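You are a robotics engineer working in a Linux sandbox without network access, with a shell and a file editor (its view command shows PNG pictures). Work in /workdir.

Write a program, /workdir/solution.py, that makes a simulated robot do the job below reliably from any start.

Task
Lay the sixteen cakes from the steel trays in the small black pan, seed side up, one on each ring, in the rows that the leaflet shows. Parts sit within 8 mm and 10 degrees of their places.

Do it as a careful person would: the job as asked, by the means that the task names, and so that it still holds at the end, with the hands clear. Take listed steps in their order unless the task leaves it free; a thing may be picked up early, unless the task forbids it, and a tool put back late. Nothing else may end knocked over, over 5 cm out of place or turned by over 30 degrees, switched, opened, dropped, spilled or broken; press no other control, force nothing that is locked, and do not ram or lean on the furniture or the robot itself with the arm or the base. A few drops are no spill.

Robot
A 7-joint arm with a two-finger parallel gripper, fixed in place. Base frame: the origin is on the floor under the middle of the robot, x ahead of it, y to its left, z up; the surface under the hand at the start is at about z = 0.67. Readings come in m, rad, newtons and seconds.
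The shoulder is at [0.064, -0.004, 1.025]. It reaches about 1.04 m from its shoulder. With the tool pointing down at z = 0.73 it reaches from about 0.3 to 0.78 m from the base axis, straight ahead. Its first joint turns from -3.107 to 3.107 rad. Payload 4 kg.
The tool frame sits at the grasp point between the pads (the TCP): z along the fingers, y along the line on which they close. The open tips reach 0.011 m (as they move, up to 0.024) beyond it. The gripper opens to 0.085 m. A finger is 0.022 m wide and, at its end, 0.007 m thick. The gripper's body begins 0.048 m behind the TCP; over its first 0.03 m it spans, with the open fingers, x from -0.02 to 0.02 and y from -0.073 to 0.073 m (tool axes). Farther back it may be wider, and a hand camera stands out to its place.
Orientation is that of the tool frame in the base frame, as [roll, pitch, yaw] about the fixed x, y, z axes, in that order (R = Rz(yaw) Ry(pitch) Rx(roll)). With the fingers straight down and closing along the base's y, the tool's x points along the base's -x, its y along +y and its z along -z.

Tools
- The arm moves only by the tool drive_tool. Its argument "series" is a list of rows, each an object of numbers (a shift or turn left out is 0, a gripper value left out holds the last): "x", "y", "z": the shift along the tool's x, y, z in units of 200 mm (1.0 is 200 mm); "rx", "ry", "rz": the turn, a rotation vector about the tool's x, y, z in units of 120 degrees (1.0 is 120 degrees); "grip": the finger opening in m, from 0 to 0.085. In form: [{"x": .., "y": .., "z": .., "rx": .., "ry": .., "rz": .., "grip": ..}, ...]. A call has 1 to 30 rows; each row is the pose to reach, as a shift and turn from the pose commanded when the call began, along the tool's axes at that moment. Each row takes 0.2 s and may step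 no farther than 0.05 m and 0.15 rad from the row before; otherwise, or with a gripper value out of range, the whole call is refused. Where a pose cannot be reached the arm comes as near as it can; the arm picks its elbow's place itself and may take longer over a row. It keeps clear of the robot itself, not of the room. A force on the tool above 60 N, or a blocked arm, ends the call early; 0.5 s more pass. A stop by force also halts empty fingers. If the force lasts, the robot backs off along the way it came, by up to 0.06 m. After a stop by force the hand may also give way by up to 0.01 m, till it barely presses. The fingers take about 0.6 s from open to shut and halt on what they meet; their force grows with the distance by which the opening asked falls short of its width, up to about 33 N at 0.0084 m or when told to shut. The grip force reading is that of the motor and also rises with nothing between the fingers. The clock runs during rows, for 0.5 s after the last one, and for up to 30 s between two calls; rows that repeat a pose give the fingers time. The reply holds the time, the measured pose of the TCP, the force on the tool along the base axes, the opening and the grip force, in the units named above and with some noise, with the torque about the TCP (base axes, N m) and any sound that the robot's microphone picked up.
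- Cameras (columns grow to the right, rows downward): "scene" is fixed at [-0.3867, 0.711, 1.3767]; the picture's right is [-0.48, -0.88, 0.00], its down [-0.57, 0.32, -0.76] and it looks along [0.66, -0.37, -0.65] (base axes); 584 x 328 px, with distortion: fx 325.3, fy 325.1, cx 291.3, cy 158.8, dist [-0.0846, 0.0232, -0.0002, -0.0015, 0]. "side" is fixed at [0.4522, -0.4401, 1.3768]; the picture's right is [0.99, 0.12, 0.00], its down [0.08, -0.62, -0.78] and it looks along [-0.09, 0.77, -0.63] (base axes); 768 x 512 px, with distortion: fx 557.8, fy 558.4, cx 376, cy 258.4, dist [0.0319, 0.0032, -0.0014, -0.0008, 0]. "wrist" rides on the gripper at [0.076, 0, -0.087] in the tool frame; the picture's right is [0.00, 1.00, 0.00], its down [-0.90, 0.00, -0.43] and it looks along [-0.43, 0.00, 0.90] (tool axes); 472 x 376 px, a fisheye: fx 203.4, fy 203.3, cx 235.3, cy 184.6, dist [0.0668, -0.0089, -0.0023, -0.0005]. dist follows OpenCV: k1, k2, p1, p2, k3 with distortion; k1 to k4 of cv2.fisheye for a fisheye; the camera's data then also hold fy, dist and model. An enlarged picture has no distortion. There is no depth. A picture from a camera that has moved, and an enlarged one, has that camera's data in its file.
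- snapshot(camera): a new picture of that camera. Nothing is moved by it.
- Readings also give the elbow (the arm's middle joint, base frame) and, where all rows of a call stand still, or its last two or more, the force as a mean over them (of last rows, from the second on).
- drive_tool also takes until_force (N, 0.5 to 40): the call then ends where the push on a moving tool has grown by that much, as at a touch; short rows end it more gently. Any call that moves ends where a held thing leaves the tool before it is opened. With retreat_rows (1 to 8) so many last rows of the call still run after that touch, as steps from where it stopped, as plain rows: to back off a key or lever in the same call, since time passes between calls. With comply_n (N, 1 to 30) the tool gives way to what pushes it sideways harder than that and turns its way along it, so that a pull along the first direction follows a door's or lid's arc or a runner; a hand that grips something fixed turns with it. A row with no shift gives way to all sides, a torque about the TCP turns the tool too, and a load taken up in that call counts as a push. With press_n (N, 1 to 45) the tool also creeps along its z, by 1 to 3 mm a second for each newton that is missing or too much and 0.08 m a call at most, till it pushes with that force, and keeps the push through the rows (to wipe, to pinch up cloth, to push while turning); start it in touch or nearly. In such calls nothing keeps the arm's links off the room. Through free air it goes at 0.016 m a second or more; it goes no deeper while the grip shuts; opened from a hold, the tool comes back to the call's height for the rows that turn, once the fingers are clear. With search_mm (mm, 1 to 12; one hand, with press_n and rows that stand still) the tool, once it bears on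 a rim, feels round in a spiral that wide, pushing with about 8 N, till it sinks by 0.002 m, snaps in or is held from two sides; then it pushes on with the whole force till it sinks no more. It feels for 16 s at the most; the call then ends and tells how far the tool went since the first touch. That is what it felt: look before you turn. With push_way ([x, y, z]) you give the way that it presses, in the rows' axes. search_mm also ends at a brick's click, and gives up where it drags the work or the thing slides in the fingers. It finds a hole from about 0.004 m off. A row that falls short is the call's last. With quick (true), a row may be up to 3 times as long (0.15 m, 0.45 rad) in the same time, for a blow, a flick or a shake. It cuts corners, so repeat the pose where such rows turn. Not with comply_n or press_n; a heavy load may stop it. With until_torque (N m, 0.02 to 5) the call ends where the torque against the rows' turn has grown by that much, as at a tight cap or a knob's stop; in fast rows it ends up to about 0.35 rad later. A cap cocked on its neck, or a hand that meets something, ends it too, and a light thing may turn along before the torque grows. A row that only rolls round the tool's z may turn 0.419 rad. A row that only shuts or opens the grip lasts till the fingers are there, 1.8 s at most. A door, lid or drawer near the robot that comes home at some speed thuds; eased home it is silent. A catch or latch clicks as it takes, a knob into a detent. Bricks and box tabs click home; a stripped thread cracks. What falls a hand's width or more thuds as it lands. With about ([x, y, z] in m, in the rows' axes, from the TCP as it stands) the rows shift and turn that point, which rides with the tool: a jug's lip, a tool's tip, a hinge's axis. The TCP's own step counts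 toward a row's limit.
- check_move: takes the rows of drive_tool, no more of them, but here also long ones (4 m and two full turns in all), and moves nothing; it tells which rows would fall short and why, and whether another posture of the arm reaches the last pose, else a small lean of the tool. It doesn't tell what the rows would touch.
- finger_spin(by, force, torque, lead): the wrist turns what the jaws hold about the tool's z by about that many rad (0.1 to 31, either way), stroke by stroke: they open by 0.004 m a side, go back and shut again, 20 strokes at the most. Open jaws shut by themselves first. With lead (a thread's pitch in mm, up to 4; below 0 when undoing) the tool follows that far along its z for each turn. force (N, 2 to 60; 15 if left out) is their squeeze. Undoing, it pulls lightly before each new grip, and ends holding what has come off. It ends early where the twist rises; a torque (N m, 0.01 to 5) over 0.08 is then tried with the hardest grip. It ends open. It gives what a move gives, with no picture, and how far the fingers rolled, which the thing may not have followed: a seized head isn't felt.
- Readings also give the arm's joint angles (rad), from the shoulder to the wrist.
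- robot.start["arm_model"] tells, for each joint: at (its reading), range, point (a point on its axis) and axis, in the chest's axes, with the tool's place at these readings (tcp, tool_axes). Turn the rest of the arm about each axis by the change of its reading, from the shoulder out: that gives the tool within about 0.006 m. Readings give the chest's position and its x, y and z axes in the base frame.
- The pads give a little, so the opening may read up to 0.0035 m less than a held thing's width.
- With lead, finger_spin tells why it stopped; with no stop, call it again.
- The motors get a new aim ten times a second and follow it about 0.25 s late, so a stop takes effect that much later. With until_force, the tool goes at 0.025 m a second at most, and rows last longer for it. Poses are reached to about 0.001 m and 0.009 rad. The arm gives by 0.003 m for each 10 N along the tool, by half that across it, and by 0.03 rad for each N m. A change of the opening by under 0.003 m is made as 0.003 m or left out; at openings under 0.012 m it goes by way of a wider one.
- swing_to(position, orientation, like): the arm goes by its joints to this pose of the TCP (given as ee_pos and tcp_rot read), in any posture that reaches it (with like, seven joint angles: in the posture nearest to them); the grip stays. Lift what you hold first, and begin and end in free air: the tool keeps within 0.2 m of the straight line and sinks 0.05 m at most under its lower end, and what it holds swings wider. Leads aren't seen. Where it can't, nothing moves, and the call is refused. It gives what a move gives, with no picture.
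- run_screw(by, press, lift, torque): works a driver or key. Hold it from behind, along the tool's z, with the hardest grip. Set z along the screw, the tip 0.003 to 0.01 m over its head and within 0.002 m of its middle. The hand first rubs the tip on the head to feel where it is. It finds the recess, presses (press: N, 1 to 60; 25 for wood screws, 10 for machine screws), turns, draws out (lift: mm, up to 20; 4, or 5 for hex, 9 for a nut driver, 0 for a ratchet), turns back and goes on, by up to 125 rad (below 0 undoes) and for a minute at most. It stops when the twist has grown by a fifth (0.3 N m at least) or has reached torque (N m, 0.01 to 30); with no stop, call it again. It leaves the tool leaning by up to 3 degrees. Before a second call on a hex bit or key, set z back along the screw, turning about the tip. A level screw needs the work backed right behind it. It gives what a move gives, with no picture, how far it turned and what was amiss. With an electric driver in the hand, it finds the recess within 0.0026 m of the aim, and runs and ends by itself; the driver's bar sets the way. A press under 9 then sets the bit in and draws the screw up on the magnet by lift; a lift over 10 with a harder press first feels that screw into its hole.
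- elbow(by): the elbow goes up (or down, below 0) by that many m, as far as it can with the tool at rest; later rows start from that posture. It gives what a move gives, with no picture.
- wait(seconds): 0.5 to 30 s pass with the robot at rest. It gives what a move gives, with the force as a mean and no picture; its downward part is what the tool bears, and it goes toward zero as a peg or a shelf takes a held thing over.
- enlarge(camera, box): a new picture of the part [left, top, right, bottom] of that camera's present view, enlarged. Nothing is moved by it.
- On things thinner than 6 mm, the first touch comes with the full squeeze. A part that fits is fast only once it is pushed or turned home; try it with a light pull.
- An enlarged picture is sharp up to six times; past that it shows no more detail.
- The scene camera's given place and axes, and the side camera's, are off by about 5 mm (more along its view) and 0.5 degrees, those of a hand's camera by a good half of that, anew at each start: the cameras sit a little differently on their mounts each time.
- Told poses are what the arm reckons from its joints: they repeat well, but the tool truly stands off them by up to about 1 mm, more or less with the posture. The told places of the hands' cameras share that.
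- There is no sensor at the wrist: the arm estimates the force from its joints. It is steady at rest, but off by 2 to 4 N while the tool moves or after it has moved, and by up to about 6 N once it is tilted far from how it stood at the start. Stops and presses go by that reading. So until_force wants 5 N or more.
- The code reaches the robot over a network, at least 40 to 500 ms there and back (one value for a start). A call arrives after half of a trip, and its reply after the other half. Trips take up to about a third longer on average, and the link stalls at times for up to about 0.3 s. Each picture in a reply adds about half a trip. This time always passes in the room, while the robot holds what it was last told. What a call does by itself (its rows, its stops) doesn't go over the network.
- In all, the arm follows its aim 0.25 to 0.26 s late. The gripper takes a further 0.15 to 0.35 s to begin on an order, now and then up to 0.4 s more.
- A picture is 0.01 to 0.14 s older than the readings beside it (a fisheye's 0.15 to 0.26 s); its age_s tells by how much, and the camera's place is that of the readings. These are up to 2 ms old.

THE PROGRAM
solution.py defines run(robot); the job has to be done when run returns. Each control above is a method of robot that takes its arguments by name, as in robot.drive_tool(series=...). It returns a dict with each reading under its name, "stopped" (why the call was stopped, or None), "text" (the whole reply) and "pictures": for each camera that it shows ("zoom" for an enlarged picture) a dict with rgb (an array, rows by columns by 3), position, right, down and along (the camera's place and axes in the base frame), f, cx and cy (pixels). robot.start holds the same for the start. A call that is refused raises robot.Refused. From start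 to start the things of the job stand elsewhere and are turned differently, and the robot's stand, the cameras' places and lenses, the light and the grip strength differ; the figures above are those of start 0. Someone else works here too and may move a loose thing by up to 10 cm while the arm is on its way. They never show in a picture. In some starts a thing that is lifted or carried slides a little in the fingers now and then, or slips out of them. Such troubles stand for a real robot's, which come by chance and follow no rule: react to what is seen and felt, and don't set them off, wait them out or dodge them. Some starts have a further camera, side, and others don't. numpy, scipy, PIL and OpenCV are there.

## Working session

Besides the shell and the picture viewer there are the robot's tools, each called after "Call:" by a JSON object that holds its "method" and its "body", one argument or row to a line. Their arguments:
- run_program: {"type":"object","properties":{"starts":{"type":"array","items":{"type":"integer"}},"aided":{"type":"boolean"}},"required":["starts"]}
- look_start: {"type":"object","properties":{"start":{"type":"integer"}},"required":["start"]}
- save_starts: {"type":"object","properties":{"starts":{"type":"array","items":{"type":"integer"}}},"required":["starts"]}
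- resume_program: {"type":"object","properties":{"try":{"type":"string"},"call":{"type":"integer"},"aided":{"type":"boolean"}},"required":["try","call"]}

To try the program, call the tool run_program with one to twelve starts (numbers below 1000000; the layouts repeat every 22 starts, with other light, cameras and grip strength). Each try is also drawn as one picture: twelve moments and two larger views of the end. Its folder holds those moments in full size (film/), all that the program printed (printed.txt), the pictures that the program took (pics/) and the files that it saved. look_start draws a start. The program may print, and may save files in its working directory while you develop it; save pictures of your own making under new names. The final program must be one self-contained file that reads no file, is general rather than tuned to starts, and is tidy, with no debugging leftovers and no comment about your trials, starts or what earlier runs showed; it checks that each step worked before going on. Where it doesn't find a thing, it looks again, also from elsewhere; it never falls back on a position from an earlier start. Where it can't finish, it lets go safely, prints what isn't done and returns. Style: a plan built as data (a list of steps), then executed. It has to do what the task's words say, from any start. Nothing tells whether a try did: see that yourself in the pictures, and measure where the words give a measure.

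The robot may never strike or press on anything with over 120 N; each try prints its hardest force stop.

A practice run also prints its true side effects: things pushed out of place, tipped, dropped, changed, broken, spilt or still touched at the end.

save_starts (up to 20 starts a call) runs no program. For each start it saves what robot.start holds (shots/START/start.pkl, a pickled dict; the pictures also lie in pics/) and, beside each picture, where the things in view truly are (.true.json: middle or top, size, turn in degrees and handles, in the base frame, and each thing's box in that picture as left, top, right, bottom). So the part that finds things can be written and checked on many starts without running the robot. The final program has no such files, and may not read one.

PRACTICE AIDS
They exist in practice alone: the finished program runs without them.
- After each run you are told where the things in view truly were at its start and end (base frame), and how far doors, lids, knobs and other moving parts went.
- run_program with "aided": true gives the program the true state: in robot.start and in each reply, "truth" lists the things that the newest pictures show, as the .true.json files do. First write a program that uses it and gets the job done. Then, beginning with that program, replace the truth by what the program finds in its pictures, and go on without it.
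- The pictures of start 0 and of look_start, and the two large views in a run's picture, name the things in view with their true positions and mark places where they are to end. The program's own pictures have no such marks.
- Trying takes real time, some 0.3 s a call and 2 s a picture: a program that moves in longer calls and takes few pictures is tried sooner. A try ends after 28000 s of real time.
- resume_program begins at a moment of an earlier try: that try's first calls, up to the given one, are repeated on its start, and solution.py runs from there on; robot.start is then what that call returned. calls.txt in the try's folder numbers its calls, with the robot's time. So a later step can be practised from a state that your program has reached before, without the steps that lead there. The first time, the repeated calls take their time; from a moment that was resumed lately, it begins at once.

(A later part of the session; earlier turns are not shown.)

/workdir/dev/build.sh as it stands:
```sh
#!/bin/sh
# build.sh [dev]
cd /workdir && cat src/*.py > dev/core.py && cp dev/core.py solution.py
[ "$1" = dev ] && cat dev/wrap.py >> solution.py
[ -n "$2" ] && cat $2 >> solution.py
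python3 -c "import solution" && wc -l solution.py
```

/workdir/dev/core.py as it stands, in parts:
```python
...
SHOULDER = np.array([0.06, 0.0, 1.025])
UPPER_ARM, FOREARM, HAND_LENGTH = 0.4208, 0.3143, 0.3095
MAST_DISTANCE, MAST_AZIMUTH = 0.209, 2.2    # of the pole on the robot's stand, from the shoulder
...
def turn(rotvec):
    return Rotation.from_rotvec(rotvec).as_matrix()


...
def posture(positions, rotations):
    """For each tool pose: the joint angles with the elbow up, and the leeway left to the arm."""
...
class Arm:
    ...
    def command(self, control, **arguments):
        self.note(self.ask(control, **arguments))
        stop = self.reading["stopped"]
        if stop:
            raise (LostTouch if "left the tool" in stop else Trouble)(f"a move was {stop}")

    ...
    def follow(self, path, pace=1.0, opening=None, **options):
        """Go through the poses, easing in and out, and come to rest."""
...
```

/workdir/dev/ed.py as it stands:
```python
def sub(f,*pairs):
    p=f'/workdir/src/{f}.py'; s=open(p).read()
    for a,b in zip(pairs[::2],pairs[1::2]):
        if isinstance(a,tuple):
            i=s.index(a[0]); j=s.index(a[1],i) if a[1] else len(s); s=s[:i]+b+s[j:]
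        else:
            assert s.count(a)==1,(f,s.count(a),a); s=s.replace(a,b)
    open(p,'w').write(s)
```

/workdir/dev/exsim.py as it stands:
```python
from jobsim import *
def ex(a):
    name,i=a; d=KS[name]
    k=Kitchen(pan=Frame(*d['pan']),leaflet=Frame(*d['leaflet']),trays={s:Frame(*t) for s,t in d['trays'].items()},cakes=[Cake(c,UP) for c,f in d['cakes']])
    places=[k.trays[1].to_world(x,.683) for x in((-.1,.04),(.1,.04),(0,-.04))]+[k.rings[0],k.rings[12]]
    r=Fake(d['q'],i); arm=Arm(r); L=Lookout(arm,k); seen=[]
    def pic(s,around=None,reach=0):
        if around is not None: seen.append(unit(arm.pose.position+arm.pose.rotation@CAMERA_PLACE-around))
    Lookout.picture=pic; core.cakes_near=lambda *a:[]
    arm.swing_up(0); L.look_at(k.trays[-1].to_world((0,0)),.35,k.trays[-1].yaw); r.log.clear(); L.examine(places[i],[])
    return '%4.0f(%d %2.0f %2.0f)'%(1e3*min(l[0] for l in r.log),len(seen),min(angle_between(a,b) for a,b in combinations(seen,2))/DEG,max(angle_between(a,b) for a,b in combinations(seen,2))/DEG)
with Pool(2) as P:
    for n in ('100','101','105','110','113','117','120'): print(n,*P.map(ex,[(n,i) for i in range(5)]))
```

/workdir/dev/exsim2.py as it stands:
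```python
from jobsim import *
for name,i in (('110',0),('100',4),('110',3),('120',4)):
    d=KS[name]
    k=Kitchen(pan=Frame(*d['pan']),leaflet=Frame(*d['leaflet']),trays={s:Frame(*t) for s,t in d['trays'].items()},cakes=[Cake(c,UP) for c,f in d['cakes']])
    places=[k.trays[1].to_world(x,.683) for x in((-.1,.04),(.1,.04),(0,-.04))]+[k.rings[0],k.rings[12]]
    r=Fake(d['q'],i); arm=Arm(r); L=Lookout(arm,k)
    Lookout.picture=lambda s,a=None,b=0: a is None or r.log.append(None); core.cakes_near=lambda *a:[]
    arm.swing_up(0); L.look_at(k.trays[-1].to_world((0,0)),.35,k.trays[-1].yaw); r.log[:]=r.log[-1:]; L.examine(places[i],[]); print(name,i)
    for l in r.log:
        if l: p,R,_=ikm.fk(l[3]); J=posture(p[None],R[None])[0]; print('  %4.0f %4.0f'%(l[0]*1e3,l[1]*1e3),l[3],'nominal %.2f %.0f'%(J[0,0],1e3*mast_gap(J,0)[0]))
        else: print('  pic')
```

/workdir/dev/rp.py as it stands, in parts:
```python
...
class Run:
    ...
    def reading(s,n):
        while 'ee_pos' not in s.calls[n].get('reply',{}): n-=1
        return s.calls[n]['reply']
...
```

```bash
cd /workdir/dev && python3 - <<'EOF'
from ed import sub
sub('a_head','from itertools import combinations, product','from itertools import accumulate, combinations, product',
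'MAST_DISTANCE, MAST_AZIMUTH','JOINT_AXES = np.array([(0, 0, 1)] + 3 * [(0, 1, 0), (0, 0, -1)])\nMAST_DISTANCE, MAST_AZIMUTH')
sub('e_plan','def mast_gap(joints, drift):','''def joints_along(joints, path):
    """The joint angles at each pose of a path, which the arm follows with the least motion."""
    lengths = np.array([0, 0, UPPER_ARM, 0, FOREARM, 0, HAND_LENGTH])
    result = [np.array(joints)]
    for position, rotation in path:
        frames = np.array(list(accumulate(turn(JOINT_AXES * result[-1][:, None]), np.matmul)))
        axes = (frames @ JOINT_AXES[..., None])[..., 0]
        levers = np.cumsum((frames[:, :, 2] * lengths[:, None])[::-1], 0)[::-1]
        twist = Rotation.from_matrix(rotation * (-1, -1, 1) @ frames[-1].T).as_rotvec()
        inverse = np.linalg.pinv(np.c_[np.cross(axes, levers), axes].T, 0.005)
        result.append(result[-1] + inverse @ np.append(position - SHOULDER - levers[0], twist))
    return np.array(result[1:])


def mast_gap(joints, drift=0.0):''')
sub('f_arm',('    def travel(','    def swing_up'),'''    def drifts_to_mast(self, path):
        """At which poses of the path a sagging elbow would bring the arm near the mast."""
        raised = mast_gap(posture(*map(np.array, zip(*path)))[0], 0.06)
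        return mast_gap(joints_along(self.reading["joint angles"], path)) < np.minimum(raised, 0.04)

    def travel(self, path, pace, opening):
        """Follow a route, raising the elbow first if it has sagged, and on the way if need be."""
        while path:
            if abs(self.reading["joint angles"][2]) > 0.6 or self.drifts_to_mast(path).any():
                with suppress(Trouble):
                    self.command("elbow", by=0.3)
            count = max(2, min(np.flatnonzero(self.drifts_to_mast(path)), default=len(path)))
            self.follow(path[:count], pace, opening)
            path = path[count:]

''')
EOF
cat ../src/*.py > core.py; OMP_NUM_THREADS=1 python3 exsim.py;  OMP_NUM_THREADS=1 python3 jobsim.py 0 0 | awk '{printf "%s:%s(%s) ", $1,$9,$3; for(i=10;i<=NF;i++) printf "%s ",$i}'; cp jobsim.pkl jobsim_new.pkl; echo; OMP_NUM_THREADS=1 python3 jobsim.py 0.12 1 | awk '$9<25 || NF>9'
```

```text
100   -4(3 21 33)   36(3 17 20)   52(3 21 23)   44(3 21 38)  -13(3 28 39)
101  -19(3 21 26)   45(3 15 28)   43(3 23 38)   40(3 17 27)   39(3 26 51)
105   22(3 23 42)   53(3 17 27)   36(3 21 26)   45(3 18 34)   40(3 28 39)
110  -20(3 20 26)   39(3 20 31)   21(3 21 38)   16(3 20 34)   40(3 30 56)
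113   -5(3 20 28)   48(3 10 22)   55(3 20 34)   58(3 17 27)  100(3 21 21)
117  -19(3 22 26)   50(3 15 19)   46(3 17 29)   42(3 17 27)   40(3 26 51)
120   96(3 21 28)   38(3 17 25)   16(3 17 23)   38(3 15 34)    7(3 26 44)
100:42(568) 101:51(582) 102:42(567) 103:46(587) 104:39(560) 105:46(561) 106:48(587) 107:101(577) 108:48(589) 109:43(568) 110:47(584) 111:45(577) 112:55(557) 113:44(559) 114:40(583) 115:45(598) 116:29(587) 117:39(581) 118:56(567) 119:50(576) 120:41(575) 121:44(577) 
120 t 591 cpu 10 z 0.96 min 19 findtray:19/44 
```

```bash
cd /workdir/dev && python3 - <<'EOF'
from ed import sub
sub('e_plan','''        spare = [posture(positions, rotations)[1],
''','''        joints, leeway = posture(positions, rotations)
        spare = [leeway, 2 * (mast_gap(joints) - 0.06),
''')
EOF
cat ../src/*.py > core.py; OMP_NUM_THREADS=1 python3 exsim.py;  OMP_NUM_THREADS=1 python3 jobsim.py 0 0 | awk '{printf "%s:%s(%s,%s) ", $1,$9,$3,$5; for(i=10;i<=NF;i++) printf "%s ",$i}'; cp jobsim.pkl jobsim_new.pkl; echo; OMP_NUM_THREADS=1 python3 jobsim.py 0.2 3 | awk '$9<25 || NF>9'; sed -i "s/for name,i in .*/for name,i in (('100',0),('110',0),('100',4)):/" exsim2.py; python3 exsim2.py
```

```text
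100   17(3 21 33)   36(3 17 20)   52(3 21 23)   44(3 21 38)   29(3 28 39)
101   15(3 21 26)   45(3 15 28)   43(3 23 38)   40(3 17 27)   39(3 26 51)
105   22(3 23 42)   53(3 17 27)   36(3 21 26)   45(3 18 34)   40(3 28 39)
110   11(3 20 26)   39(3 20 31)   21(3 21 38)   16(3 20 34)   39(3 30 56)
113   21(3 20 28)   48(3 10 22)   55(3 20 34)   58(3 17 27)  100(3 21 21)
117   20(3 22 26)   50(3 15 19)   46(3 17 29)   42(3 17 27)   40(3 26 51)
120   96(3 21 28)   38(3 17 25)   16(3 17 23)   38(3 15 34)    7(3 26 44)
100:42(568,11) 101:51(583,11) 102:42(567,11) 103:46(587,11) 104:39(560,11) 105:46(561,10) 106:48(587,10) 107:101(577,9) 108:48(589,10) 109:43(568,11) 110:47(584,12) 111:45(577,10) 112:55(557,10) 113:44(559,9) 114:40(583,12) 115:45(598,9) 116:29(587,10) 117:39(581,10) 118:56(567,10) 119:50(576,12) 120:41(575,10) 121:44(577,10) 
111 t 582 cpu 11 z 0.97 min 24 findtray:24/47 
120 t 612 cpu 12 z 0.94 min 10 setdownflat/pickup:10/10 setdownflat/putdown:11/134 
100 0
   102  144 [-0.14  0.63 -0.17  1.5  -0.2   0.77  0.87] nominal -0.03 144
   144  144 [ 0.46  1.05 -0.84  1.45  0.05  1.09  1.86] nominal 0.89 137
  pic
    88   88 [ 1.16  0.45 -0.03  1.94 -0.51  0.7   1.62] nominal 1.19 84
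  pic
    17   24 [ 1.76  0.75  0.46  1.32 -0.32  1.25  0.18] nominal 1.52 67
    50   50 [ 1.62  0.75  0.2   1.26 -0.17  1.32 -0.11] nominal 1.51 68
  pic
110 0
   101  138 [-0.16  0.31 -0.14  2.04 -0.37  0.56  1.03] nominal -0.04 137
   132  144 [ 0.61  0.87 -0.71  1.79 -0.3   0.63  1.81] nominal 1.06 125
  pic
    11   11 [ 1.74  0.67  0.42  1.61 -0.52  0.78  0.84] nominal 1.48 61
    24   24 [ 1.76  0.75  0.38  1.38 -0.31  0.99  0.24] nominal 1.55 61
    35   41 [ 1.67  0.82  0.36  1.17 -0.51  1.34 -0.93] nominal 1.50 70
  pic
    34   88 [ 1.38  0.96 -0.37  0.92  0.09  1.44  2.13] nominal 1.52 66
    88   88 [ 1.38  0.97 -0.38  0.9   0.1   1.46  2.17] nominal 1.52 66
  pic
100 4
   102  144 [-0.14  0.63 -0.17  1.5  -0.2   0.77  0.87] nominal -0.03 144
   144  144 [ 0.25  1.16 -0.77  1.06  0.2   1.62  2.27] nominal 0.55 144
  pic
   144  144 [-0.17  0.61 -0.32  2.2  -0.74  0.74  2.54] nominal 0.07 144
  pic
    42   42 [ 1.42  0.45  0.62  2.11 -0.49  0.53  0.33] nominal 0.96 113
    39   39 [ 1.46  0.48  0.57  2.   -0.32  0.62 -0.23] nominal 1.05 106
    41   41 [ 1.47  0.51  0.4   1.87 -0.07  0.73 -1.15] nominal 1.19 91
    29   29 [ 1.56  0.56  0.42  1.79 -0.01  0.83 -1.59] nominal 1.27 82
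    38   47 [ 1.63  0.78  0.44  1.42 -0.01  1.32 -2.39] nominal 1.39 87
  pic
```

```bash
cd /workdir && dev/build.sh dev && diff dev/final_025.py dev/core.py; awk 'length>100' dev/core.py; df -h /workdir | tail -1
```

```text
1690 solution.py
12c12
< from itertools import combinations, product
---
> from itertools import accumulate, combinations, product
42a43,45
> JOINT_AXES = np.array([(0, 0, 1)] + 3 * [(0, 1, 0), (0, 0, -1)])
> MAST_DISTANCE, MAST_AZIMUTH = 0.209, 2.2    # of the pole on the robot's stand, from the shoulder
> MAST_TO_ARM, MAST_TO_ELBOW = 0.065, 0.108   # from middle to middle, where they would meet
782a786,808
> def joints_along(joints, path):
>     """The joint angles at each pose of a path, which the arm follows with the least motion."""
>     lengths = np.array([0, 0, UPPER_ARM, 0, FOREARM, 0, HAND_LENGTH])
>     result = [np.array(joints)]
>     for position, rotation in path:
>         frames = np.array(list(accumulate(turn(JOINT_AXES * result[-1][:, None]), np.matmul)))
>         axes = (frames @ JOINT_AXES[..., None])[..., 0]
>         levers = np.cumsum((frames[:, :, 2] * lengths[:, None])[::-1], 0)[::-1]
>         twist = Rotation.from_matrix(rotation * (-1, -1, 1) @ frames[-1].T).as_rotvec()
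>         inverse = np.linalg.pinv(np.c_[np.cross(axes, levers), axes].T, 0.005)
>         result.append(result[-1] + inverse @ np.append(position - SHOULDER - levers[0], twist))
>     return np.array(result[1:])
> 
> 
> def mast_gap(joints, drift=0.0):
>     """The room between the arm and the mast once the elbow has drifted so far to the left."""
>     out = UPPER_ARM * np.sin(joints[:, 1])
>     angle = MAST_AZIMUTH - joints[:, 0] - np.arctan2(drift, np.maximum(out, MAST_DISTANCE))
>     along, across, _ = MAST_DISTANCE * level(np.minimum(angle, np.pi / 2)).T
>     return np.minimum(across - MAST_TO_ARM,
>                       np.hypot(np.maximum(out - along, 0), across) - MAST_TO_ELBOW)
> 
> 
785a812,813
>     rightward = dot(rotations[:, :, 2], level(joints[:, 0] - np.pi / 2))[:, 0]
>     gap = mast_gap(joints, 0.05 + 0.2 * np.maximum(rightward, 0))
787c815,816
<                     2 * np.maximum(1 - leeway / 0.4, 0) ** 2 + 0.15 * joints[:, 6] ** 2)
---
>                     2 * np.maximum(1 - leeway / 0.4, 0) ** 2 + 0.15 * joints[:, 6] ** 2
>                     + 5 * np.maximum(1 - gap / 0.05, 0) ** 2)
998a1028,1040
> def viewpoints_round(kitchen, target):
>     """Three poses from which the camera sees the target from sides as different as may be."""
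>     def spread(trio):
>         return min(apart(a.rotation @ CAMERA_SIGHT, b.rotation @ CAMERA_SIGHT)
>                    for a, b in combinations(trio, 2))
> 
>     poses = []
>     for side in range(120, -121, -40):
>         with suppress(Trouble):
>             poses.append(viewpoint(kitchen, target, 0.31, azimuth(target) + side * DEG, 40 * DEG))
>     return max(combinations(poses, 3), key=spread, default=[])
> 
> 
1021c1063,1064
<         spare = [posture(positions, rotations)[1],
---
>         joints, leeway = posture(positions, rotations)
>         spare = [leeway, 2 * (mast_gap(joints) - 0.06),
1144,1147c1187,1200
<     def raise_elbow(self):
<         if abs(self.reading["joint angles"][2]) > 0.6:
<             with suppress(Trouble):
<                 self.command("elbow", by=0.3)
---
>     def drifts_to_mast(self, path):
>         """At which poses of the path a sagging elbow would bring the arm near the mast."""
>         raised = mast_gap(posture(*map(np.array, zip(*path)))[0], 0.06)
>         return mast_gap(joints_along(self.reading["joint angles"], path)) < np.minimum(raised, 0.04)
> 
>     def travel(self, path, pace, opening):
>         """Follow a route, raising the elbow first if it has sagged, and on the way if need be."""
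>         while path:
>             if abs(self.reading["joint angles"][2]) > 0.6 or self.drifts_to_mast(path).any():
>                 with suppress(Trouble):
>                     self.command("elbow", by=0.3)
>             count = max(2, min(np.flatnonzero(self.drifts_to_mast(path)), default=len(path)))
>             self.follow(path[:count], pace, opening)
>             path = path[count:]
1151a1205
>         here, heading = np.clip([azimuth(position), heading], -2.9, MAST_AZIMUTH - 0.8)
1153c1207
<         over = at_height(SHOULDER + reach * level(azimuth(position)), 1.05)
---
>         over = at_height(SHOULDER + reach * level(here), 1.05)
1193,1196c1247,1248
<     def look_at(self, target, distance, heading, tilt=20 * DEG):
<         pose = viewpoint(self.kitchen, target, distance, heading, tilt)
<         self.arm.raise_elbow()
<         self.arm.follow(route(self.kitchen, self.arm.aim, pose, GRIP_WIDE, None), opening=GRIP_WIDE)
---
>     def look_from(self, pose):
>         self.arm.travel(route(self.kitchen, self.arm.aim, pose, GRIP_WIDE, None), 1.0, GRIP_WIDE)
1198a1251,1253
>     def look_at(self, target, distance, heading, tilt=20 * DEG):
>         return self.look_from(viewpoint(self.kitchen, target, distance, heading, tilt))
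> 
1213c1268
<             self.arm.swing_up(np.clip(ahead + swivel, -2.9, 2.9))
---
>             self.arm.swing_up(ahead + swivel)
1313c1368
<         for side in (120, 0, -120):
---
>         for pose in viewpoints_round(self.kitchen, place):
1315c1370
<                 self.look_at(place, 0.31, azimuth(place) + side * DEG, 40 * DEG)
---
>                 self.look_from(pose)
1439,1440c1494
<         self.arm.raise_elbow()
<         self.arm.follow(route(self.kitchen, self.arm.aim, end, wide, self.load),
---
>         self.arm.travel(route(self.kitchen, self.arm.aim, end, wide, self.load),
/dev/vda        252G  9.8G   72G  13% /
```

Call:
{"method": "run_program", "body": {
  "starts": [122,123,124,126,127,132,135,136,138,139,142]
}}

```text
start 122: the program ran to its end; ended at 763 s after 419 calls; force stops 0; side effects: none; picture: runs/031_start122/film.png
truly, at the start (base frame, m): red stamped cake middle [0.172, 0.48, 0.683], turned 1.0 degrees; red stamped cake middle [0.611, 0.074, 0.683], turned -160.0 degrees; red stamped cake middle [0.762, 0.107, 0.683], turned -81.0 degrees; red stamped cake middle [0.213, 0.633, 0.683], turned -10.0 degrees; black sesame cake middle [0.663, 0.118, 0.683], turned 154.0 degrees; black sesame cake middle [0.125, 0.433, 0.683], turned -35.0 degrees; black sesame cake middle [0.814, 0.151, 0.683], turned -138.0 degrees; black sesame cake middle [0.165, 0.584, 0.683], turned 156.0 degrees; golden sesame cake middle [0.069, 0.487, 0.683], turned -135.0 degrees; golden sesame cake middle [0.714, 0.063, 0.683], turned -148.0 degrees; golden sesame cake middle [0.266, 0.579, 0.683], turned 13.0 degrees; golden sesame cake middle [0.763, 0.209, 0.683], turned 10.0 degrees; golden sesame cake middle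 [0.661, 0.015, 0.683], turned -52.0 degrees; golden sesame cake middle [0.117, 0.538, 0.683], turned 98.0 degrees; golden sesame cake middle [0.713, 0.164, 0.683], turned -148.0 degrees; golden sesame cake middle [0.22, 0.531, 0.683], turned 45.0 degrees
truly, at the end (base frame, m): red stamped cake middle [0.453, 0.414, 0.683], turned 1.0 degrees; red stamped cake middle [0.513, 0.355, 0.683], turned -94.0 degrees; red stamped cake middle [0.573, 0.296, 0.683], turned -21.0 degrees; red stamped cake middle [0.394, 0.474, 0.683], turned -20.0 degrees; black sesame cake middle [0.467, 0.309, 0.683], turned -176.0 degrees; black sesame cake middle [0.407, 0.368, 0.683], turned 71.0 degrees; black sesame cake middle [0.526, 0.25, 0.683], turned 42.0 degrees; black sesame cake middle [0.347, 0.428, 0.683], turned 147.0 degrees; golden sesame cake middle [0.253, 0.333, 0.683], turned -125.0 degrees; golden sesame cake middle [0.432, 0.156, 0.683], turned -58.0 degrees; golden sesame cake middle [0.313, 0.275, 0.683], turned 62.0 degrees; golden sesame cake middle [0.48, 0.203, 0.683], turned 14.0 degrees; golden sesame cake middle [0.373, 0.215, 0.683], turned -21.0 degrees; golden sesame cake middle [0.3, 0.38, 0.683], turned 68.0 degrees; golden sesame cake middle [0.419, 0.263, 0.683], turned -118.0 degrees; golden sesame cake middle [0.36, 0.322, 0.683], turned 6.0 degrees
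#416 Done: all sixteen cakes lie on their rings, seed side up. | calls 419 cpu 26

start 123: the program ran to its end; ended at 876 s after 428 calls; force stops 0; side effects: none; picture: runs/031_start123/film.png
truly, at the start (base frame, m): red stamped cake middle [0.069, 0.599, 0.683], turned 0.0 degrees; red stamped cake middle [0.501, 0.122, 0.683], turned -155.0 degrees; red stamped cake middle [0.65, 0.169, 0.683], turned -75.0 degrees; red stamped cake middle [0.114, 0.752, 0.683], turned -11.0 degrees; black sesame cake middle [0.55, 0.171, 0.683], turned 160.0 degrees; black sesame cake middle [0.021, 0.553, 0.683], turned -36.0 degrees; black sesame cake middle [0.697, 0.218, 0.683], turned -132.0 degrees; black sesame cake middle [0.064, 0.704, 0.683], turned 155.0 degrees; golden sesame cake middle [-0.034, 0.61, 0.683], turned -137.0 degrees; golden sesame cake middle [0.606, 0.12, 0.683], turned -143.0 degrees; golden sesame cake middle [0.166, 0.696, 0.683], turned 11.0 degrees; golden sesame cake middle [0.641, 0.271, 0.683], turned 15.0 degrees; golden sesame cake middle [0.558, 0.068, 0.683], turned -47.0 degrees; golden sesame cake middle [0.015, 0.658, 0.683], turned 96.0 degrees; golden sesame cake middle [0.595, 0.221, 0.683], turned -142.0 degrees; golden sesame cake middle [0.118, 0.649, 0.683], turned 43.0 degrees
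truly, at the end (base frame, m): red stamped cake middle [0.348, 0.52, 0.683], turned -9.0 degrees; red stamped cake middle [0.408, 0.461, 0.683], turned -94.0 degrees; red stamped cake middle [0.467, 0.402, 0.683], turned -16.0 degrees; red stamped cake middle [0.289, 0.58, 0.683], turned -33.0 degrees; black sesame cake middle [0.361, 0.414, 0.683], turned -160.0 degrees; black sesame cake middle [0.302, 0.473, 0.683], turned 87.0 degrees; black sesame cake middle [0.421, 0.355, 0.683], turned -93.0 degrees; black sesame cake middle [0.241, 0.533, 0.683], turned -119.0 degrees; golden sesame cake middle [0.149, 0.439, 0.683], turned -105.0 degrees; golden sesame cake middle [0.328, 0.261, 0.683], turned -10.0 degrees; golden sesame cake middle [0.209, 0.38, 0.683], turned -108.0 degrees; golden sesame cake middle [0.374, 0.308, 0.683], turned -156.0 degrees; golden sesame cake middle [0.268, 0.321, 0.683], turned -7.0 degrees; golden sesame cake middle [0.195, 0.486, 0.683], turned 147.0 degrees; golden sesame cake middle [0.313, 0.366, 0.683], turned -91.0 degrees; golden sesame cake middle [0.255, 0.427, 0.683], turned 24.0 degrees
#425 Done: all sixteen cakes lie on their rings, seed side up. | calls 428 cpu 26

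start 124: the program ran to its end; ended at 821 s after 416 calls; force stops 0; side effects: none; picture: runs/031_start124/film.png
truly, at the start (base frame, m): red stamped cake middle [0.131, 0.594, 0.683], turned -1.0 degrees; red stamped cake middle [0.525, 0.072, 0.683], turned -145.0 degrees; red stamped cake middle [0.663, 0.144, 0.683], turned -66.0 degrees; red stamped cake middle [0.177, 0.745, 0.683], turned -12.0 degrees; black sesame cake middle [0.564, 0.128, 0.683], turned 170.0 degrees; black sesame cake middle [0.083, 0.548, 0.683], turned -37.0 degrees; black sesame cake middle [0.701, 0.199, 0.683], turned -123.0 degrees; black sesame cake middle [0.128, 0.698, 0.683], turned 154.0 degrees; golden sesame cake middle [0.029, 0.605, 0.683], turned -137.0 degrees; golden sesame cake middle [0.628, 0.088, 0.683], turned -133.0 degrees; golden sesame cake middle [0.229, 0.69, 0.683], turned 11.0 degrees; golden sesame cake middle [0.637, 0.243, 0.683], turned 25.0 degrees; golden sesame cake middle [0.59, 0.028, 0.683], turned -37.0 degrees; golden sesame cake middle [0.078, 0.653, 0.683], turned 96.0 degrees; golden sesame cake middle [0.6, 0.186, 0.683], turned -132.0 degrees; golden sesame cake middle [0.181, 0.643, 0.683], turned 43.0 degrees
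truly, at the end (base frame, m): red stamped cake middle [0.383, 0.485, 0.683], turned -11.0 degrees; red stamped cake middle [0.442, 0.425, 0.683], turned -85.0 degrees; red stamped cake middle [0.502, 0.366, 0.683], turned -5.0 degrees; red stamped cake middle [0.323, 0.545, 0.683], turned -63.0 degrees; black sesame cake middle [0.395, 0.378, 0.683], turned -164.0 degrees; black sesame cake middle [0.336, 0.437, 0.683], turned 179.0 degrees; black sesame cake middle [0.456, 0.319, 0.683], turned -103.0 degrees; black sesame cake middle [0.278, 0.497, 0.683], turned -82.0 degrees; golden sesame cake middle [0.183, 0.404, 0.683], turned -72.0 degrees; golden sesame cake middle [0.362, 0.226, 0.683], turned -34.0 degrees; golden sesame cake middle [0.242, 0.345, 0.683], turned -108.0 degrees; golden sesame cake middle [0.408, 0.271, 0.683], turned -56.0 degrees; golden sesame cake middle [0.301, 0.285, 0.683], turned -17.0 degrees; golden sesame cake middle [0.23, 0.451, 0.683], turned 76.0 degrees; golden sesame cake middle [0.348, 0.331, 0.683], turned -102.0 degrees; golden sesame cake middle [0.29, 0.392, 0.683], turned 23.0 degrees
#413 Done: all sixteen cakes lie on their rings, seed side up. | calls 416 cpu 26

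start 126: the program ran to its end; ended at 834 s after 442 calls; force stops 0; side effects: none; picture: runs/031_start126/film.png
truly, at the start (base frame, m): red stamped cake middle [0.173, 0.564, 0.683], turned 3.0 degrees; red stamped cake middle [0.55, 0.12, 0.683], turned -157.0 degrees; red stamped cake middle [0.7, 0.16, 0.683], turned -78.0 degrees; red stamped cake middle [0.211, 0.719, 0.683], turned -9.0 degrees; black sesame cake middle [0.6, 0.166, 0.683], turned 157.0 degrees; black sesame cake middle [0.127, 0.516, 0.683], turned -34.0 degrees; black sesame cake middle [0.749, 0.206, 0.683], turned -135.0 degrees; black sesame cake middle [0.164, 0.669, 0.683], turned 157.0 degrees; golden sesame cake middle [0.07, 0.57, 0.683], turned -134.0 degrees; golden sesame cake middle [0.654, 0.113, 0.683], turned -146.0 degrees; golden sesame cake middle [0.265, 0.666, 0.683], turned 14.0 degrees; golden sesame cake middle [0.696, 0.263, 0.683], turned 13.0 degrees; golden sesame cake middle [0.604, 0.063, 0.683], turned -50.0 degrees; golden sesame cake middle [0.117, 0.621, 0.683], turned 99.0 degrees; golden sesame cake middle [0.648, 0.215, 0.683], turned -145.0 degrees; golden sesame cake middle [0.22, 0.617, 0.683], turned 46.0 degrees
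truly, at the end (base frame, m): red stamped cake middle [0.453, 0.485, 0.683], turned -2.0 degrees; red stamped cake middle [0.513, 0.425, 0.683], turned -96.0 degrees; red stamped cake middle [0.572, 0.366, 0.683], turned -18.0 degrees; red stamped cake middle [0.394, 0.544, 0.683], turned -29.0 degrees; black sesame cake middle [0.467, 0.38, 0.683], turned -163.0 degrees; black sesame cake middle [0.407, 0.438, 0.683], turned 34.0 degrees; black sesame cake middle [0.526, 0.319, 0.683], turned -56.0 degrees; black sesame cake middle [0.348, 0.498, 0.683], turned -85.0 degrees; golden sesame cake middle [0.254, 0.404, 0.683], turned -114.0 degrees; golden sesame cake middle [0.479, 0.273, 0.683], turned -8.0 degrees; golden sesame cake middle [0.313, 0.345, 0.683], turned -107.0 degrees; golden sesame cake middle [0.432, 0.226, 0.683], turned 24.0 degrees; golden sesame cake middle [0.373, 0.285, 0.683], turned -17.0 degrees; golden sesame cake middle [0.301, 0.451, 0.683], turned 77.0 degrees; golden sesame cake middle [0.421, 0.332, 0.683], turned -104.0 degrees; golden sesame cake middle [0.361, 0.392, 0.683], turned 16.0 degrees
#439 Done: all sixteen cakes lie on their rings, seed side up. | calls 442 cpu 27

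start 127: the program ran to its end; ended at 769 s after 426 calls; force stops 0; side effects: none; picture: runs/031_start127/film.png
truly, at the start (base frame, m): red stamped cake middle [0.238, 0.479, 0.683], turned -1.0 degrees; red stamped cake middle [0.635, 0.013, 0.683], turned -159.0 degrees; red stamped cake middle [0.786, 0.051, 0.683], turned -79.0 degrees; red stamped cake middle [0.284, 0.631, 0.683], turned -12.0 degrees; black sesame cake middle [0.686, 0.059, 0.683], turned 156.0 degrees; black sesame cake middle [0.19, 0.434, 0.683], turned -37.0 degrees; black sesame cake middle [0.836, 0.096, 0.683], turned -136.0 degrees; black sesame cake middle [0.235, 0.584, 0.683], turned 154.0 degrees; golden sesame cake middle [0.136, 0.49, 0.683], turned -137.0 degrees; golden sesame cake middle [0.739, 0.005, 0.683], turned -147.0 degrees; golden sesame cake middle [0.336, 0.575, 0.683], turned 11.0 degrees; golden sesame cake middle [0.784, 0.153, 0.683], turned 11.0 degrees; golden sesame cake middle [0.688, -0.044, 0.683], turned -51.0 degrees; golden sesame cake middle [0.185, 0.539, 0.683], turned 96.0 degrees; golden sesame cake middle [0.735, 0.106, 0.683], turned -146.0 degrees; golden sesame cake middle [0.288, 0.529, 0.683], turned 43.0 degrees
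truly, at the end (base frame, m): red stamped cake middle [0.524, 0.415, 0.683], turned 9.0 degrees; red stamped cake middle [0.584, 0.356, 0.683], turned -90.0 degrees; red stamped cake middle [0.644, 0.297, 0.683], turned -58.0 degrees; red stamped cake middle [0.464, 0.474, 0.683], turned -22.0 degrees; black sesame cake middle [0.537, 0.31, 0.683], turned -176.0 degrees; black sesame cake middle [0.477, 0.37, 0.683], turned 50.0 degrees; black sesame cake middle [0.597, 0.249, 0.683], turned -57.0 degrees; black sesame cake middle [0.417, 0.427, 0.683], turned 146.0 degrees; golden sesame cake middle [0.323, 0.334, 0.683], turned -169.0 degrees; golden sesame cake middle [0.503, 0.156, 0.683], turned -56.0 degrees; golden sesame cake middle [0.385, 0.275, 0.683], turned 60.0 degrees; golden sesame cake middle [0.55, 0.203, 0.683], turned 161.0 degrees; golden sesame cake middle [0.443, 0.215, 0.683], turned -31.0 degrees; golden sesame cake middle [0.371, 0.382, 0.683], turned 76.0 degrees; golden sesame cake middle [0.49, 0.262, 0.683], turned -115.0 degrees; golden sesame cake middle [0.431, 0.321, 0.683], turned 11.0 degrees
#423 Done: all sixteen cakes lie on their rings, seed side up. | calls 426 cpu 26

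start 132: the program ran to its end; ended at 825 s after 405 calls; force stops 0; side effects: none; picture: runs/031_start132/film.png
truly, at the start (base frame, m): red stamped cake middle [0.083, 0.544, 0.683], turned 2.0 degrees; red stamped cake middle [0.451, 0.074, 0.683], turned -162.0 degrees; red stamped cake middle [0.604, 0.104, 0.683], turned -82.0 degrees; red stamped cake middle [0.121, 0.698, 0.683], turned -9.0 degrees; black sesame cake middle [0.505, 0.117, 0.683], turned 153.0 degrees; black sesame cake middle [0.037, 0.496, 0.683], turned -34.0 degrees; black sesame cake middle [0.657, 0.146, 0.683], turned -139.0 degrees; black sesame cake middle [0.074, 0.648, 0.683], turned 157.0 degrees; golden sesame cake middle [-0.02, 0.55, 0.683], turned -134.0 degrees; golden sesame cake middle [0.555, 0.06, 0.683], turned -150.0 degrees; golden sesame cake middle [0.176, 0.645, 0.683], turned 14.0 degrees; golden sesame cake middle [0.608, 0.206, 0.683], turned 8.0 degrees; golden sesame cake middle [0.501, 0.014, 0.683], turned -54.0 degrees; golden sesame cake middle [0.027, 0.601, 0.683], turned 99.0 degrees; golden sesame cake middle [0.556, 0.162, 0.683], turned -149.0 degrees; golden sesame cake middle [0.13, 0.596, 0.683], turned 45.0 degrees
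truly, at the end (base frame, m): red stamped cake middle [0.347, 0.45, 0.683], turned -7.0 degrees; red stamped cake middle [0.407, 0.39, 0.683], turned -92.0 degrees; red stamped cake middle [0.467, 0.331, 0.683], turned -23.0 degrees; red stamped cake middle [0.288, 0.51, 0.683], turned -19.0 degrees; black sesame cake middle [0.36, 0.344, 0.683], turned -168.0 degrees; black sesame cake middle [0.301, 0.403, 0.683], turned 113.0 degrees; black sesame cake middle [0.42, 0.285, 0.683], turned -100.0 degrees; black sesame cake middle [0.241, 0.463, 0.683], turned -9.0 degrees; golden sesame cake middle [0.148, 0.369, 0.683], turned -104.0 degrees; golden sesame cake middle [0.326, 0.19, 0.683], turned -56.0 degrees; golden sesame cake middle [0.207, 0.309, 0.683], turned -58.0 degrees; golden sesame cake middle [0.373, 0.236, 0.683], turned -146.0 degrees; golden sesame cake middle [0.267, 0.249, 0.683], turned -14.0 degrees; golden sesame cake middle [0.195, 0.416, 0.683], turned 149.0 degrees; golden sesame cake middle [0.314, 0.297, 0.683], turned -109.0 degrees; golden sesame cake middle [0.253, 0.356, 0.683], turned 26.0 degrees
#402 Done: all sixteen cakes lie on their rings, seed side up. | calls 405 cpu 27

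start 135: the program ran to its end; ended at 735 s after 410 calls; force stops 0; side effects: none; picture: runs/031_start135/film.png
truly, at the start (base frame, m): red stamped cake middle [0.118, 0.641, 0.683], turned 1.0 degrees; red stamped cake middle [0.543, 0.163, 0.683], turned -144.0 degrees; red stamped cake middle [0.68, 0.238, 0.683], turned -65.0 degrees; red stamped cake middle [0.159, 0.795, 0.683], turned -10.0 degrees; black sesame cake middle [0.581, 0.22, 0.683], turned 171.0 degrees; black sesame cake middle [0.071, 0.594, 0.683], turned -35.0 degrees; black sesame cake middle [0.717, 0.294, 0.683], turned -122.0 degrees; black sesame cake middle [0.111, 0.746, 0.683], turned 156.0 degrees; golden sesame cake middle [0.015, 0.649, 0.683], turned -135.0 degrees; golden sesame cake middle [0.646, 0.181, 0.683], turned -132.0 degrees; golden sesame cake middle [0.213, 0.74, 0.683], turned 13.0 degrees; golden sesame cake middle [0.652, 0.336, 0.683], turned 26.0 degrees; golden sesame cake middle [0.608, 0.121, 0.683], turned -36.0 degrees; golden sesame cake middle [0.063, 0.699, 0.683], turned 98.0 degrees; golden sesame cake middle [0.616, 0.278, 0.683], turned -132.0 degrees; golden sesame cake middle [0.166, 0.693, 0.683], turned 45.0 degrees
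truly, at the end (base frame, m): red stamped cake middle [0.384, 0.556, 0.683], turned -7.0 degrees; red stamped cake middle [0.444, 0.495, 0.683], turned -87.0 degrees; red stamped cake middle [0.502, 0.436, 0.683], turned -14.0 degrees; red stamped cake middle [0.325, 0.614, 0.683], turned -70.0 degrees; black sesame cake middle [0.396, 0.448, 0.683], turned -149.0 degrees; black sesame cake middle [0.338, 0.51, 0.683], turned 21.0 degrees; black sesame cake middle [0.457, 0.39, 0.683], turned -62.0 degrees; black sesame cake middle [0.28, 0.57, 0.683], turned -77.0 degrees; golden sesame cake middle [0.184, 0.474, 0.683], turned -75.0 degrees; golden sesame cake middle [0.362, 0.297, 0.683], turned 1.0 degrees; golden sesame cake middle [0.244, 0.415, 0.683], turned -37.0 degrees; golden sesame cake middle [0.41, 0.343, 0.683], turned -16.0 degrees; golden sesame cake middle [0.303, 0.355, 0.683], turned -5.0 degrees; golden sesame cake middle [0.231, 0.521, 0.683], turned 87.0 degrees; golden sesame cake middle [0.35, 0.402, 0.683], turned -91.0 degrees; golden sesame cake middle [0.29, 0.463, 0.683], turned 25.0 degrees
#55 lay_on_ring failed: a cake isn't seen where it should be
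#407 Done: all sixteen cakes lie on their rings, seed side up. | calls 410 cpu 31

start 136: the program ran to its end; ended at 932 s after 431 calls; force stops 0; side effects: none; picture: runs/031_start136/film.png
truly, at the start (base frame, m): red stamped cake middle [0.147, 0.468, 0.683], turned -2.0 degrees; red stamped cake middle [0.553, -0.005, 0.683], turned -167.0 degrees; red stamped cake middle [0.707, 0.01, 0.683], turned -88.0 degrees; red stamped cake middle [0.196, 0.619, 0.683], turned -13.0 degrees; black sesame cake middle [0.61, 0.032, 0.683], turned 148.0 degrees; black sesame cake middle [0.098, 0.423, 0.683], turned -38.0 degrees; black sesame cake middle [0.764, 0.047, 0.683], turned -145.0 degrees; black sesame cake middle [0.146, 0.573, 0.683], turned 153.0 degrees; golden sesame cake middle [0.045, 0.481, 0.683], turned -138.0 degrees; golden sesame cake middle [0.654, -0.029, 0.683], turned -155.0 degrees; golden sesame cake middle [0.247, 0.562, 0.683], turned 10.0 degrees; golden sesame cake middle [0.72, 0.111, 0.683], turned 3.0 degrees; golden sesame cake middle [0.596, -0.07, 0.683], turned -59.0 degrees; golden sesame cake middle [0.096, 0.528, 0.683], turned 95.0 degrees; golden sesame cake middle [0.665, 0.072, 0.683], turned -154.0 degrees; golden sesame cake middle [0.198, 0.517, 0.683], turned 42.0 degrees
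truly, at the end (base frame, m): red stamped cake middle [0.419, 0.378, 0.683], turned -4.0 degrees; red stamped cake middle [0.478, 0.319, 0.683], turned -88.0 degrees; red stamped cake middle [0.538, 0.26, 0.683], turned -18.0 degrees; red stamped cake middle [0.36, 0.439, 0.683], turned -23.0 degrees; black sesame cake middle [0.433, 0.272, 0.683], turned -173.0 degrees; black sesame cake middle [0.314, 0.394, 0.683], turned 78.0 degrees; black sesame cake middle [0.491, 0.213, 0.683], turned -105.0 degrees; black sesame cake middle [0.372, 0.333, 0.683], turned 125.0 degrees; golden sesame cake middle [0.219, 0.297, 0.683], turned -139.0 degrees; golden sesame cake middle [0.397, 0.119, 0.683], turned 7.0 degrees; golden sesame cake middle [0.279, 0.238, 0.683], turned -51.0 degrees; golden sesame cake middle [0.443, 0.165, 0.683], turned -77.0 degrees; golden sesame cake middle [0.338, 0.179, 0.683], turned -29.0 degrees; golden sesame cake middle [0.266, 0.344, 0.683], turned 60.0 degrees; golden sesame cake middle [0.384, 0.225, 0.683], turned -112.0 degrees; golden sesame cake middle [0.326, 0.285, 0.683], turned 2.0 degrees
#383 lay_on_ring failed: a cake isn't seen where it should be
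#428 Done: all sixteen cakes lie on their rings, seed side up. | calls 431 cpu 32

start 138: the program ran to its end; ended at 870 s after 429 calls; force stops 0; side effects: none; picture: runs/031_start138/film.png
truly, at the start (base frame, m): red stamped cake middle [0.102, 0.632, 0.683], turned 4.0 degrees; red stamped cake middle [0.511, 0.179, 0.683], turned -170.0 degrees; red stamped cake middle [0.666, 0.187, 0.683], turned -90.0 degrees; red stamped cake middle [0.136, 0.787, 0.683], turned -7.0 degrees; black sesame cake middle [0.57, 0.214, 0.683], turned 145.0 degrees; black sesame cake middle [0.058, 0.583, 0.683], turned -32.0 degrees; black sesame cake middle [0.724, 0.222, 0.683], turned -147.0 degrees; black sesame cake middle [0.091, 0.736, 0.683], turned 159.0 degrees; golden sesame cake middle [0.0, 0.635, 0.683], turned -132.0 degrees; golden sesame cake middle [0.611, 0.151, 0.683], turned -158.0 degrees; golden sesame cake middle [0.193, 0.735, 0.683], turned 15.0 degrees; golden sesame cake middle [0.683, 0.288, 0.683], turned 1.0 degrees; golden sesame cake middle [0.552, 0.112, 0.683], turned -62.0 degrees; golden sesame cake middle [0.045, 0.687, 0.683], turned 100.0 degrees; golden sesame cake middle [0.626, 0.251, 0.683], turned -157.0 degrees; golden sesame cake middle [0.148, 0.686, 0.683], turned 47.0 degrees
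truly, at the end (base frame, m): red stamped cake middle [0.382, 0.556, 0.683], turned -6.0 degrees; red stamped cake middle [0.441, 0.497, 0.683], turned -99.0 degrees; red stamped cake middle [0.502, 0.438, 0.683], turned -30.0 degrees; red stamped cake middle [0.324, 0.616, 0.683], turned -68.0 degrees; black sesame cake middle [0.396, 0.45, 0.683], turned -156.0 degrees; black sesame cake middle [0.335, 0.51, 0.683], turned 45.0 degrees; black sesame cake middle [0.455, 0.391, 0.683], turned -87.0 degrees; black sesame cake middle [0.277, 0.569, 0.683], turned -7.0 degrees; golden sesame cake middle [0.183, 0.476, 0.683], turned -113.0 degrees; golden sesame cake middle [0.361, 0.297, 0.683], turned -128.0 degrees; golden sesame cake middle [0.242, 0.417, 0.683], turned 123.0 degrees; golden sesame cake middle [0.408, 0.344, 0.683], turned 118.0 degrees; golden sesame cake middle [0.302, 0.356, 0.683], turned -22.0 degrees; golden sesame cake middle [0.229, 0.522, 0.683], turned 89.0 degrees; golden sesame cake middle [0.349, 0.403, 0.683], turned -96.0 degrees; golden sesame cake middle [0.289, 0.463, 0.683], turned 29.0 degrees
#284 stand_on_edge failed: a cake isn't seen where it should be
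#426 Done: all sixteen cakes lie on their rings, seed side up. | calls 429 cpu 73

start 139: the program ran to its end; ended at 1070 s after 521 calls; force stops 0; side effects: none; picture: runs/031_start139/film.png
truly, at the start (base frame, m): red stamped cake middle [0.09, 0.613, 0.683], turned 4.0 degrees; red stamped cake middle [0.498, 0.158, 0.683], turned -153.0 degrees; red stamped cake middle [0.645, 0.21, 0.683], turned -74.0 degrees; red stamped cake middle [0.125, 0.768, 0.683], turned -8.0 degrees; black sesame cake middle [0.545, 0.208, 0.683], turned 161.0 degrees; black sesame cake middle [0.045, 0.564, 0.683], turned -33.0 degrees; black sesame cake middle [0.691, 0.259, 0.683], turned -131.0 degrees; black sesame cake middle [0.079, 0.717, 0.683], turned 159.0 degrees; golden sesame cake middle [-0.013, 0.616, 0.683], turned -133.0 degrees; golden sesame cake middle [0.603, 0.16, 0.683], turned -141.0 degrees; golden sesame cake middle [0.181, 0.716, 0.683], turned 15.0 degrees; golden sesame cake middle [0.634, 0.311, 0.683], turned 17.0 degrees; golden sesame cake middle [0.556, 0.106, 0.683], turned -46.0 degrees; golden sesame cake middle [0.033, 0.668, 0.683], turned 100.0 degrees; golden sesame cake middle [0.589, 0.26, 0.683], turned -141.0 degrees; golden sesame cake middle [0.136, 0.666, 0.683], turned 47.0 degrees
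truly, at the end (base frame, m): red stamped cake middle [0.349, 0.52, 0.683], turned -3.0 degrees; red stamped cake middle [0.408, 0.46, 0.683], turned -94.0 degrees; red stamped cake middle [0.467, 0.401, 0.683], turned -14.0 degrees; red stamped cake middle [0.289, 0.579, 0.683], turned -82.0 degrees; black sesame cake middle [0.361, 0.414, 0.683], turned -159.0 degrees; black sesame cake middle [0.299, 0.473, 0.683], turned 30.0 degrees; black sesame cake middle [0.42, 0.354, 0.683], turned -91.0 degrees; black sesame cake middle [0.243, 0.533, 0.683], turned -81.0 degrees; golden sesame cake middle [0.148, 0.438, 0.683], turned -101.0 degrees; golden sesame cake middle [0.373, 0.307, 0.683], turned -34.0 degrees; golden sesame cake middle [0.208, 0.38, 0.683], turned -145.0 degrees; golden sesame cake middle [0.328, 0.262, 0.683], turned -8.0 degrees; golden sesame cake middle [0.268, 0.32, 0.683], turned -4.0 degrees; golden sesame cake middle [0.195, 0.486, 0.683], turned 158.0 degrees; golden sesame cake middle [0.315, 0.367, 0.683], turned -91.0 degrees; golden sesame cake middle [0.255, 0.426, 0.683], turned 29.0 degrees
#303 set_down_flat is put off: there is no room for the fingers
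#518 Done: all sixteen cakes lie on their rings, seed side up. | calls 521 cpu 61

start 142: the program ran to its end; ended at 1001 s after 523 calls; force stops 0; side effects: none; picture: runs/031_start142/film.png
truly, at the start (base frame, m): red stamped cake middle [0.147, 0.527, 0.683], turned 3.0 degrees; red stamped cake middle [0.626, 0.122, 0.683], turned -150.0 degrees; red stamped cake middle [0.769, 0.181, 0.683], turned -71.0 degrees; red stamped cake middle [0.184, 0.681, 0.683], turned -8.0 degrees; black sesame cake middle [0.67, 0.174, 0.683], turned 165.0 degrees; black sesame cake middle [0.101, 0.479, 0.683], turned -33.0 degrees; black sesame cake middle [0.812, 0.233, 0.683], turned -128.0 degrees; black sesame cake middle [0.137, 0.631, 0.683], turned 158.0 degrees; golden sesame cake middle [0.044, 0.532, 0.683], turned -134.0 degrees; golden sesame cake middle [0.73, 0.129, 0.683], turned -138.0 degrees; golden sesame cake middle [0.239, 0.628, 0.683], turned 14.0 degrees; golden sesame cake middle [0.752, 0.282, 0.683], turned 20.0 degrees; golden sesame cake middle [0.686, 0.073, 0.683], turned -42.0 degrees; golden sesame cake middle [0.091, 0.583, 0.683], turned 99.0 degrees; golden sesame cake middle [0.711, 0.228, 0.683], turned -138.0 degrees; golden sesame cake middle [0.194, 0.58, 0.683], turned 46.0 degrees
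truly, at the end (base frame, m): red stamped cake middle [0.418, 0.45, 0.683], turned -7.0 degrees; red stamped cake middle [0.478, 0.391, 0.683], turned -91.0 degrees; red stamped cake middle [0.538, 0.332, 0.683], turned -10.0 degrees; red stamped cake middle [0.36, 0.51, 0.683], turned -18.0 degrees; black sesame cake middle [0.432, 0.344, 0.683], turned -168.0 degrees; black sesame cake middle [0.312, 0.463, 0.683], turned 68.0 degrees; black sesame cake middle [0.491, 0.285, 0.683], turned 121.0 degrees; black sesame cake middle [0.372, 0.403, 0.683], turned -24.0 degrees; golden sesame cake middle [0.219, 0.368, 0.683], turned -84.0 degrees; golden sesame cake middle [0.398, 0.191, 0.683], turned -46.0 degrees; golden sesame cake middle [0.279, 0.309, 0.683], turned -67.0 degrees; golden sesame cake middle [0.444, 0.237, 0.683], turned -116.0 degrees; golden sesame cake middle [0.339, 0.251, 0.683], turned -12.0 degrees; golden sesame cake middle [0.266, 0.416, 0.683], turned 78.0 degrees; golden sesame cake middle [0.385, 0.297, 0.683], turned -106.0 degrees; golden sesame cake middle [0.325, 0.357, 0.683], turned 17.0 degrees
#336 stand_on_edge failed: a cake isn't seen where it should be
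#520 Done: all sixteen cakes lie on their rings, seed side up. | calls 523 cpu 31
```

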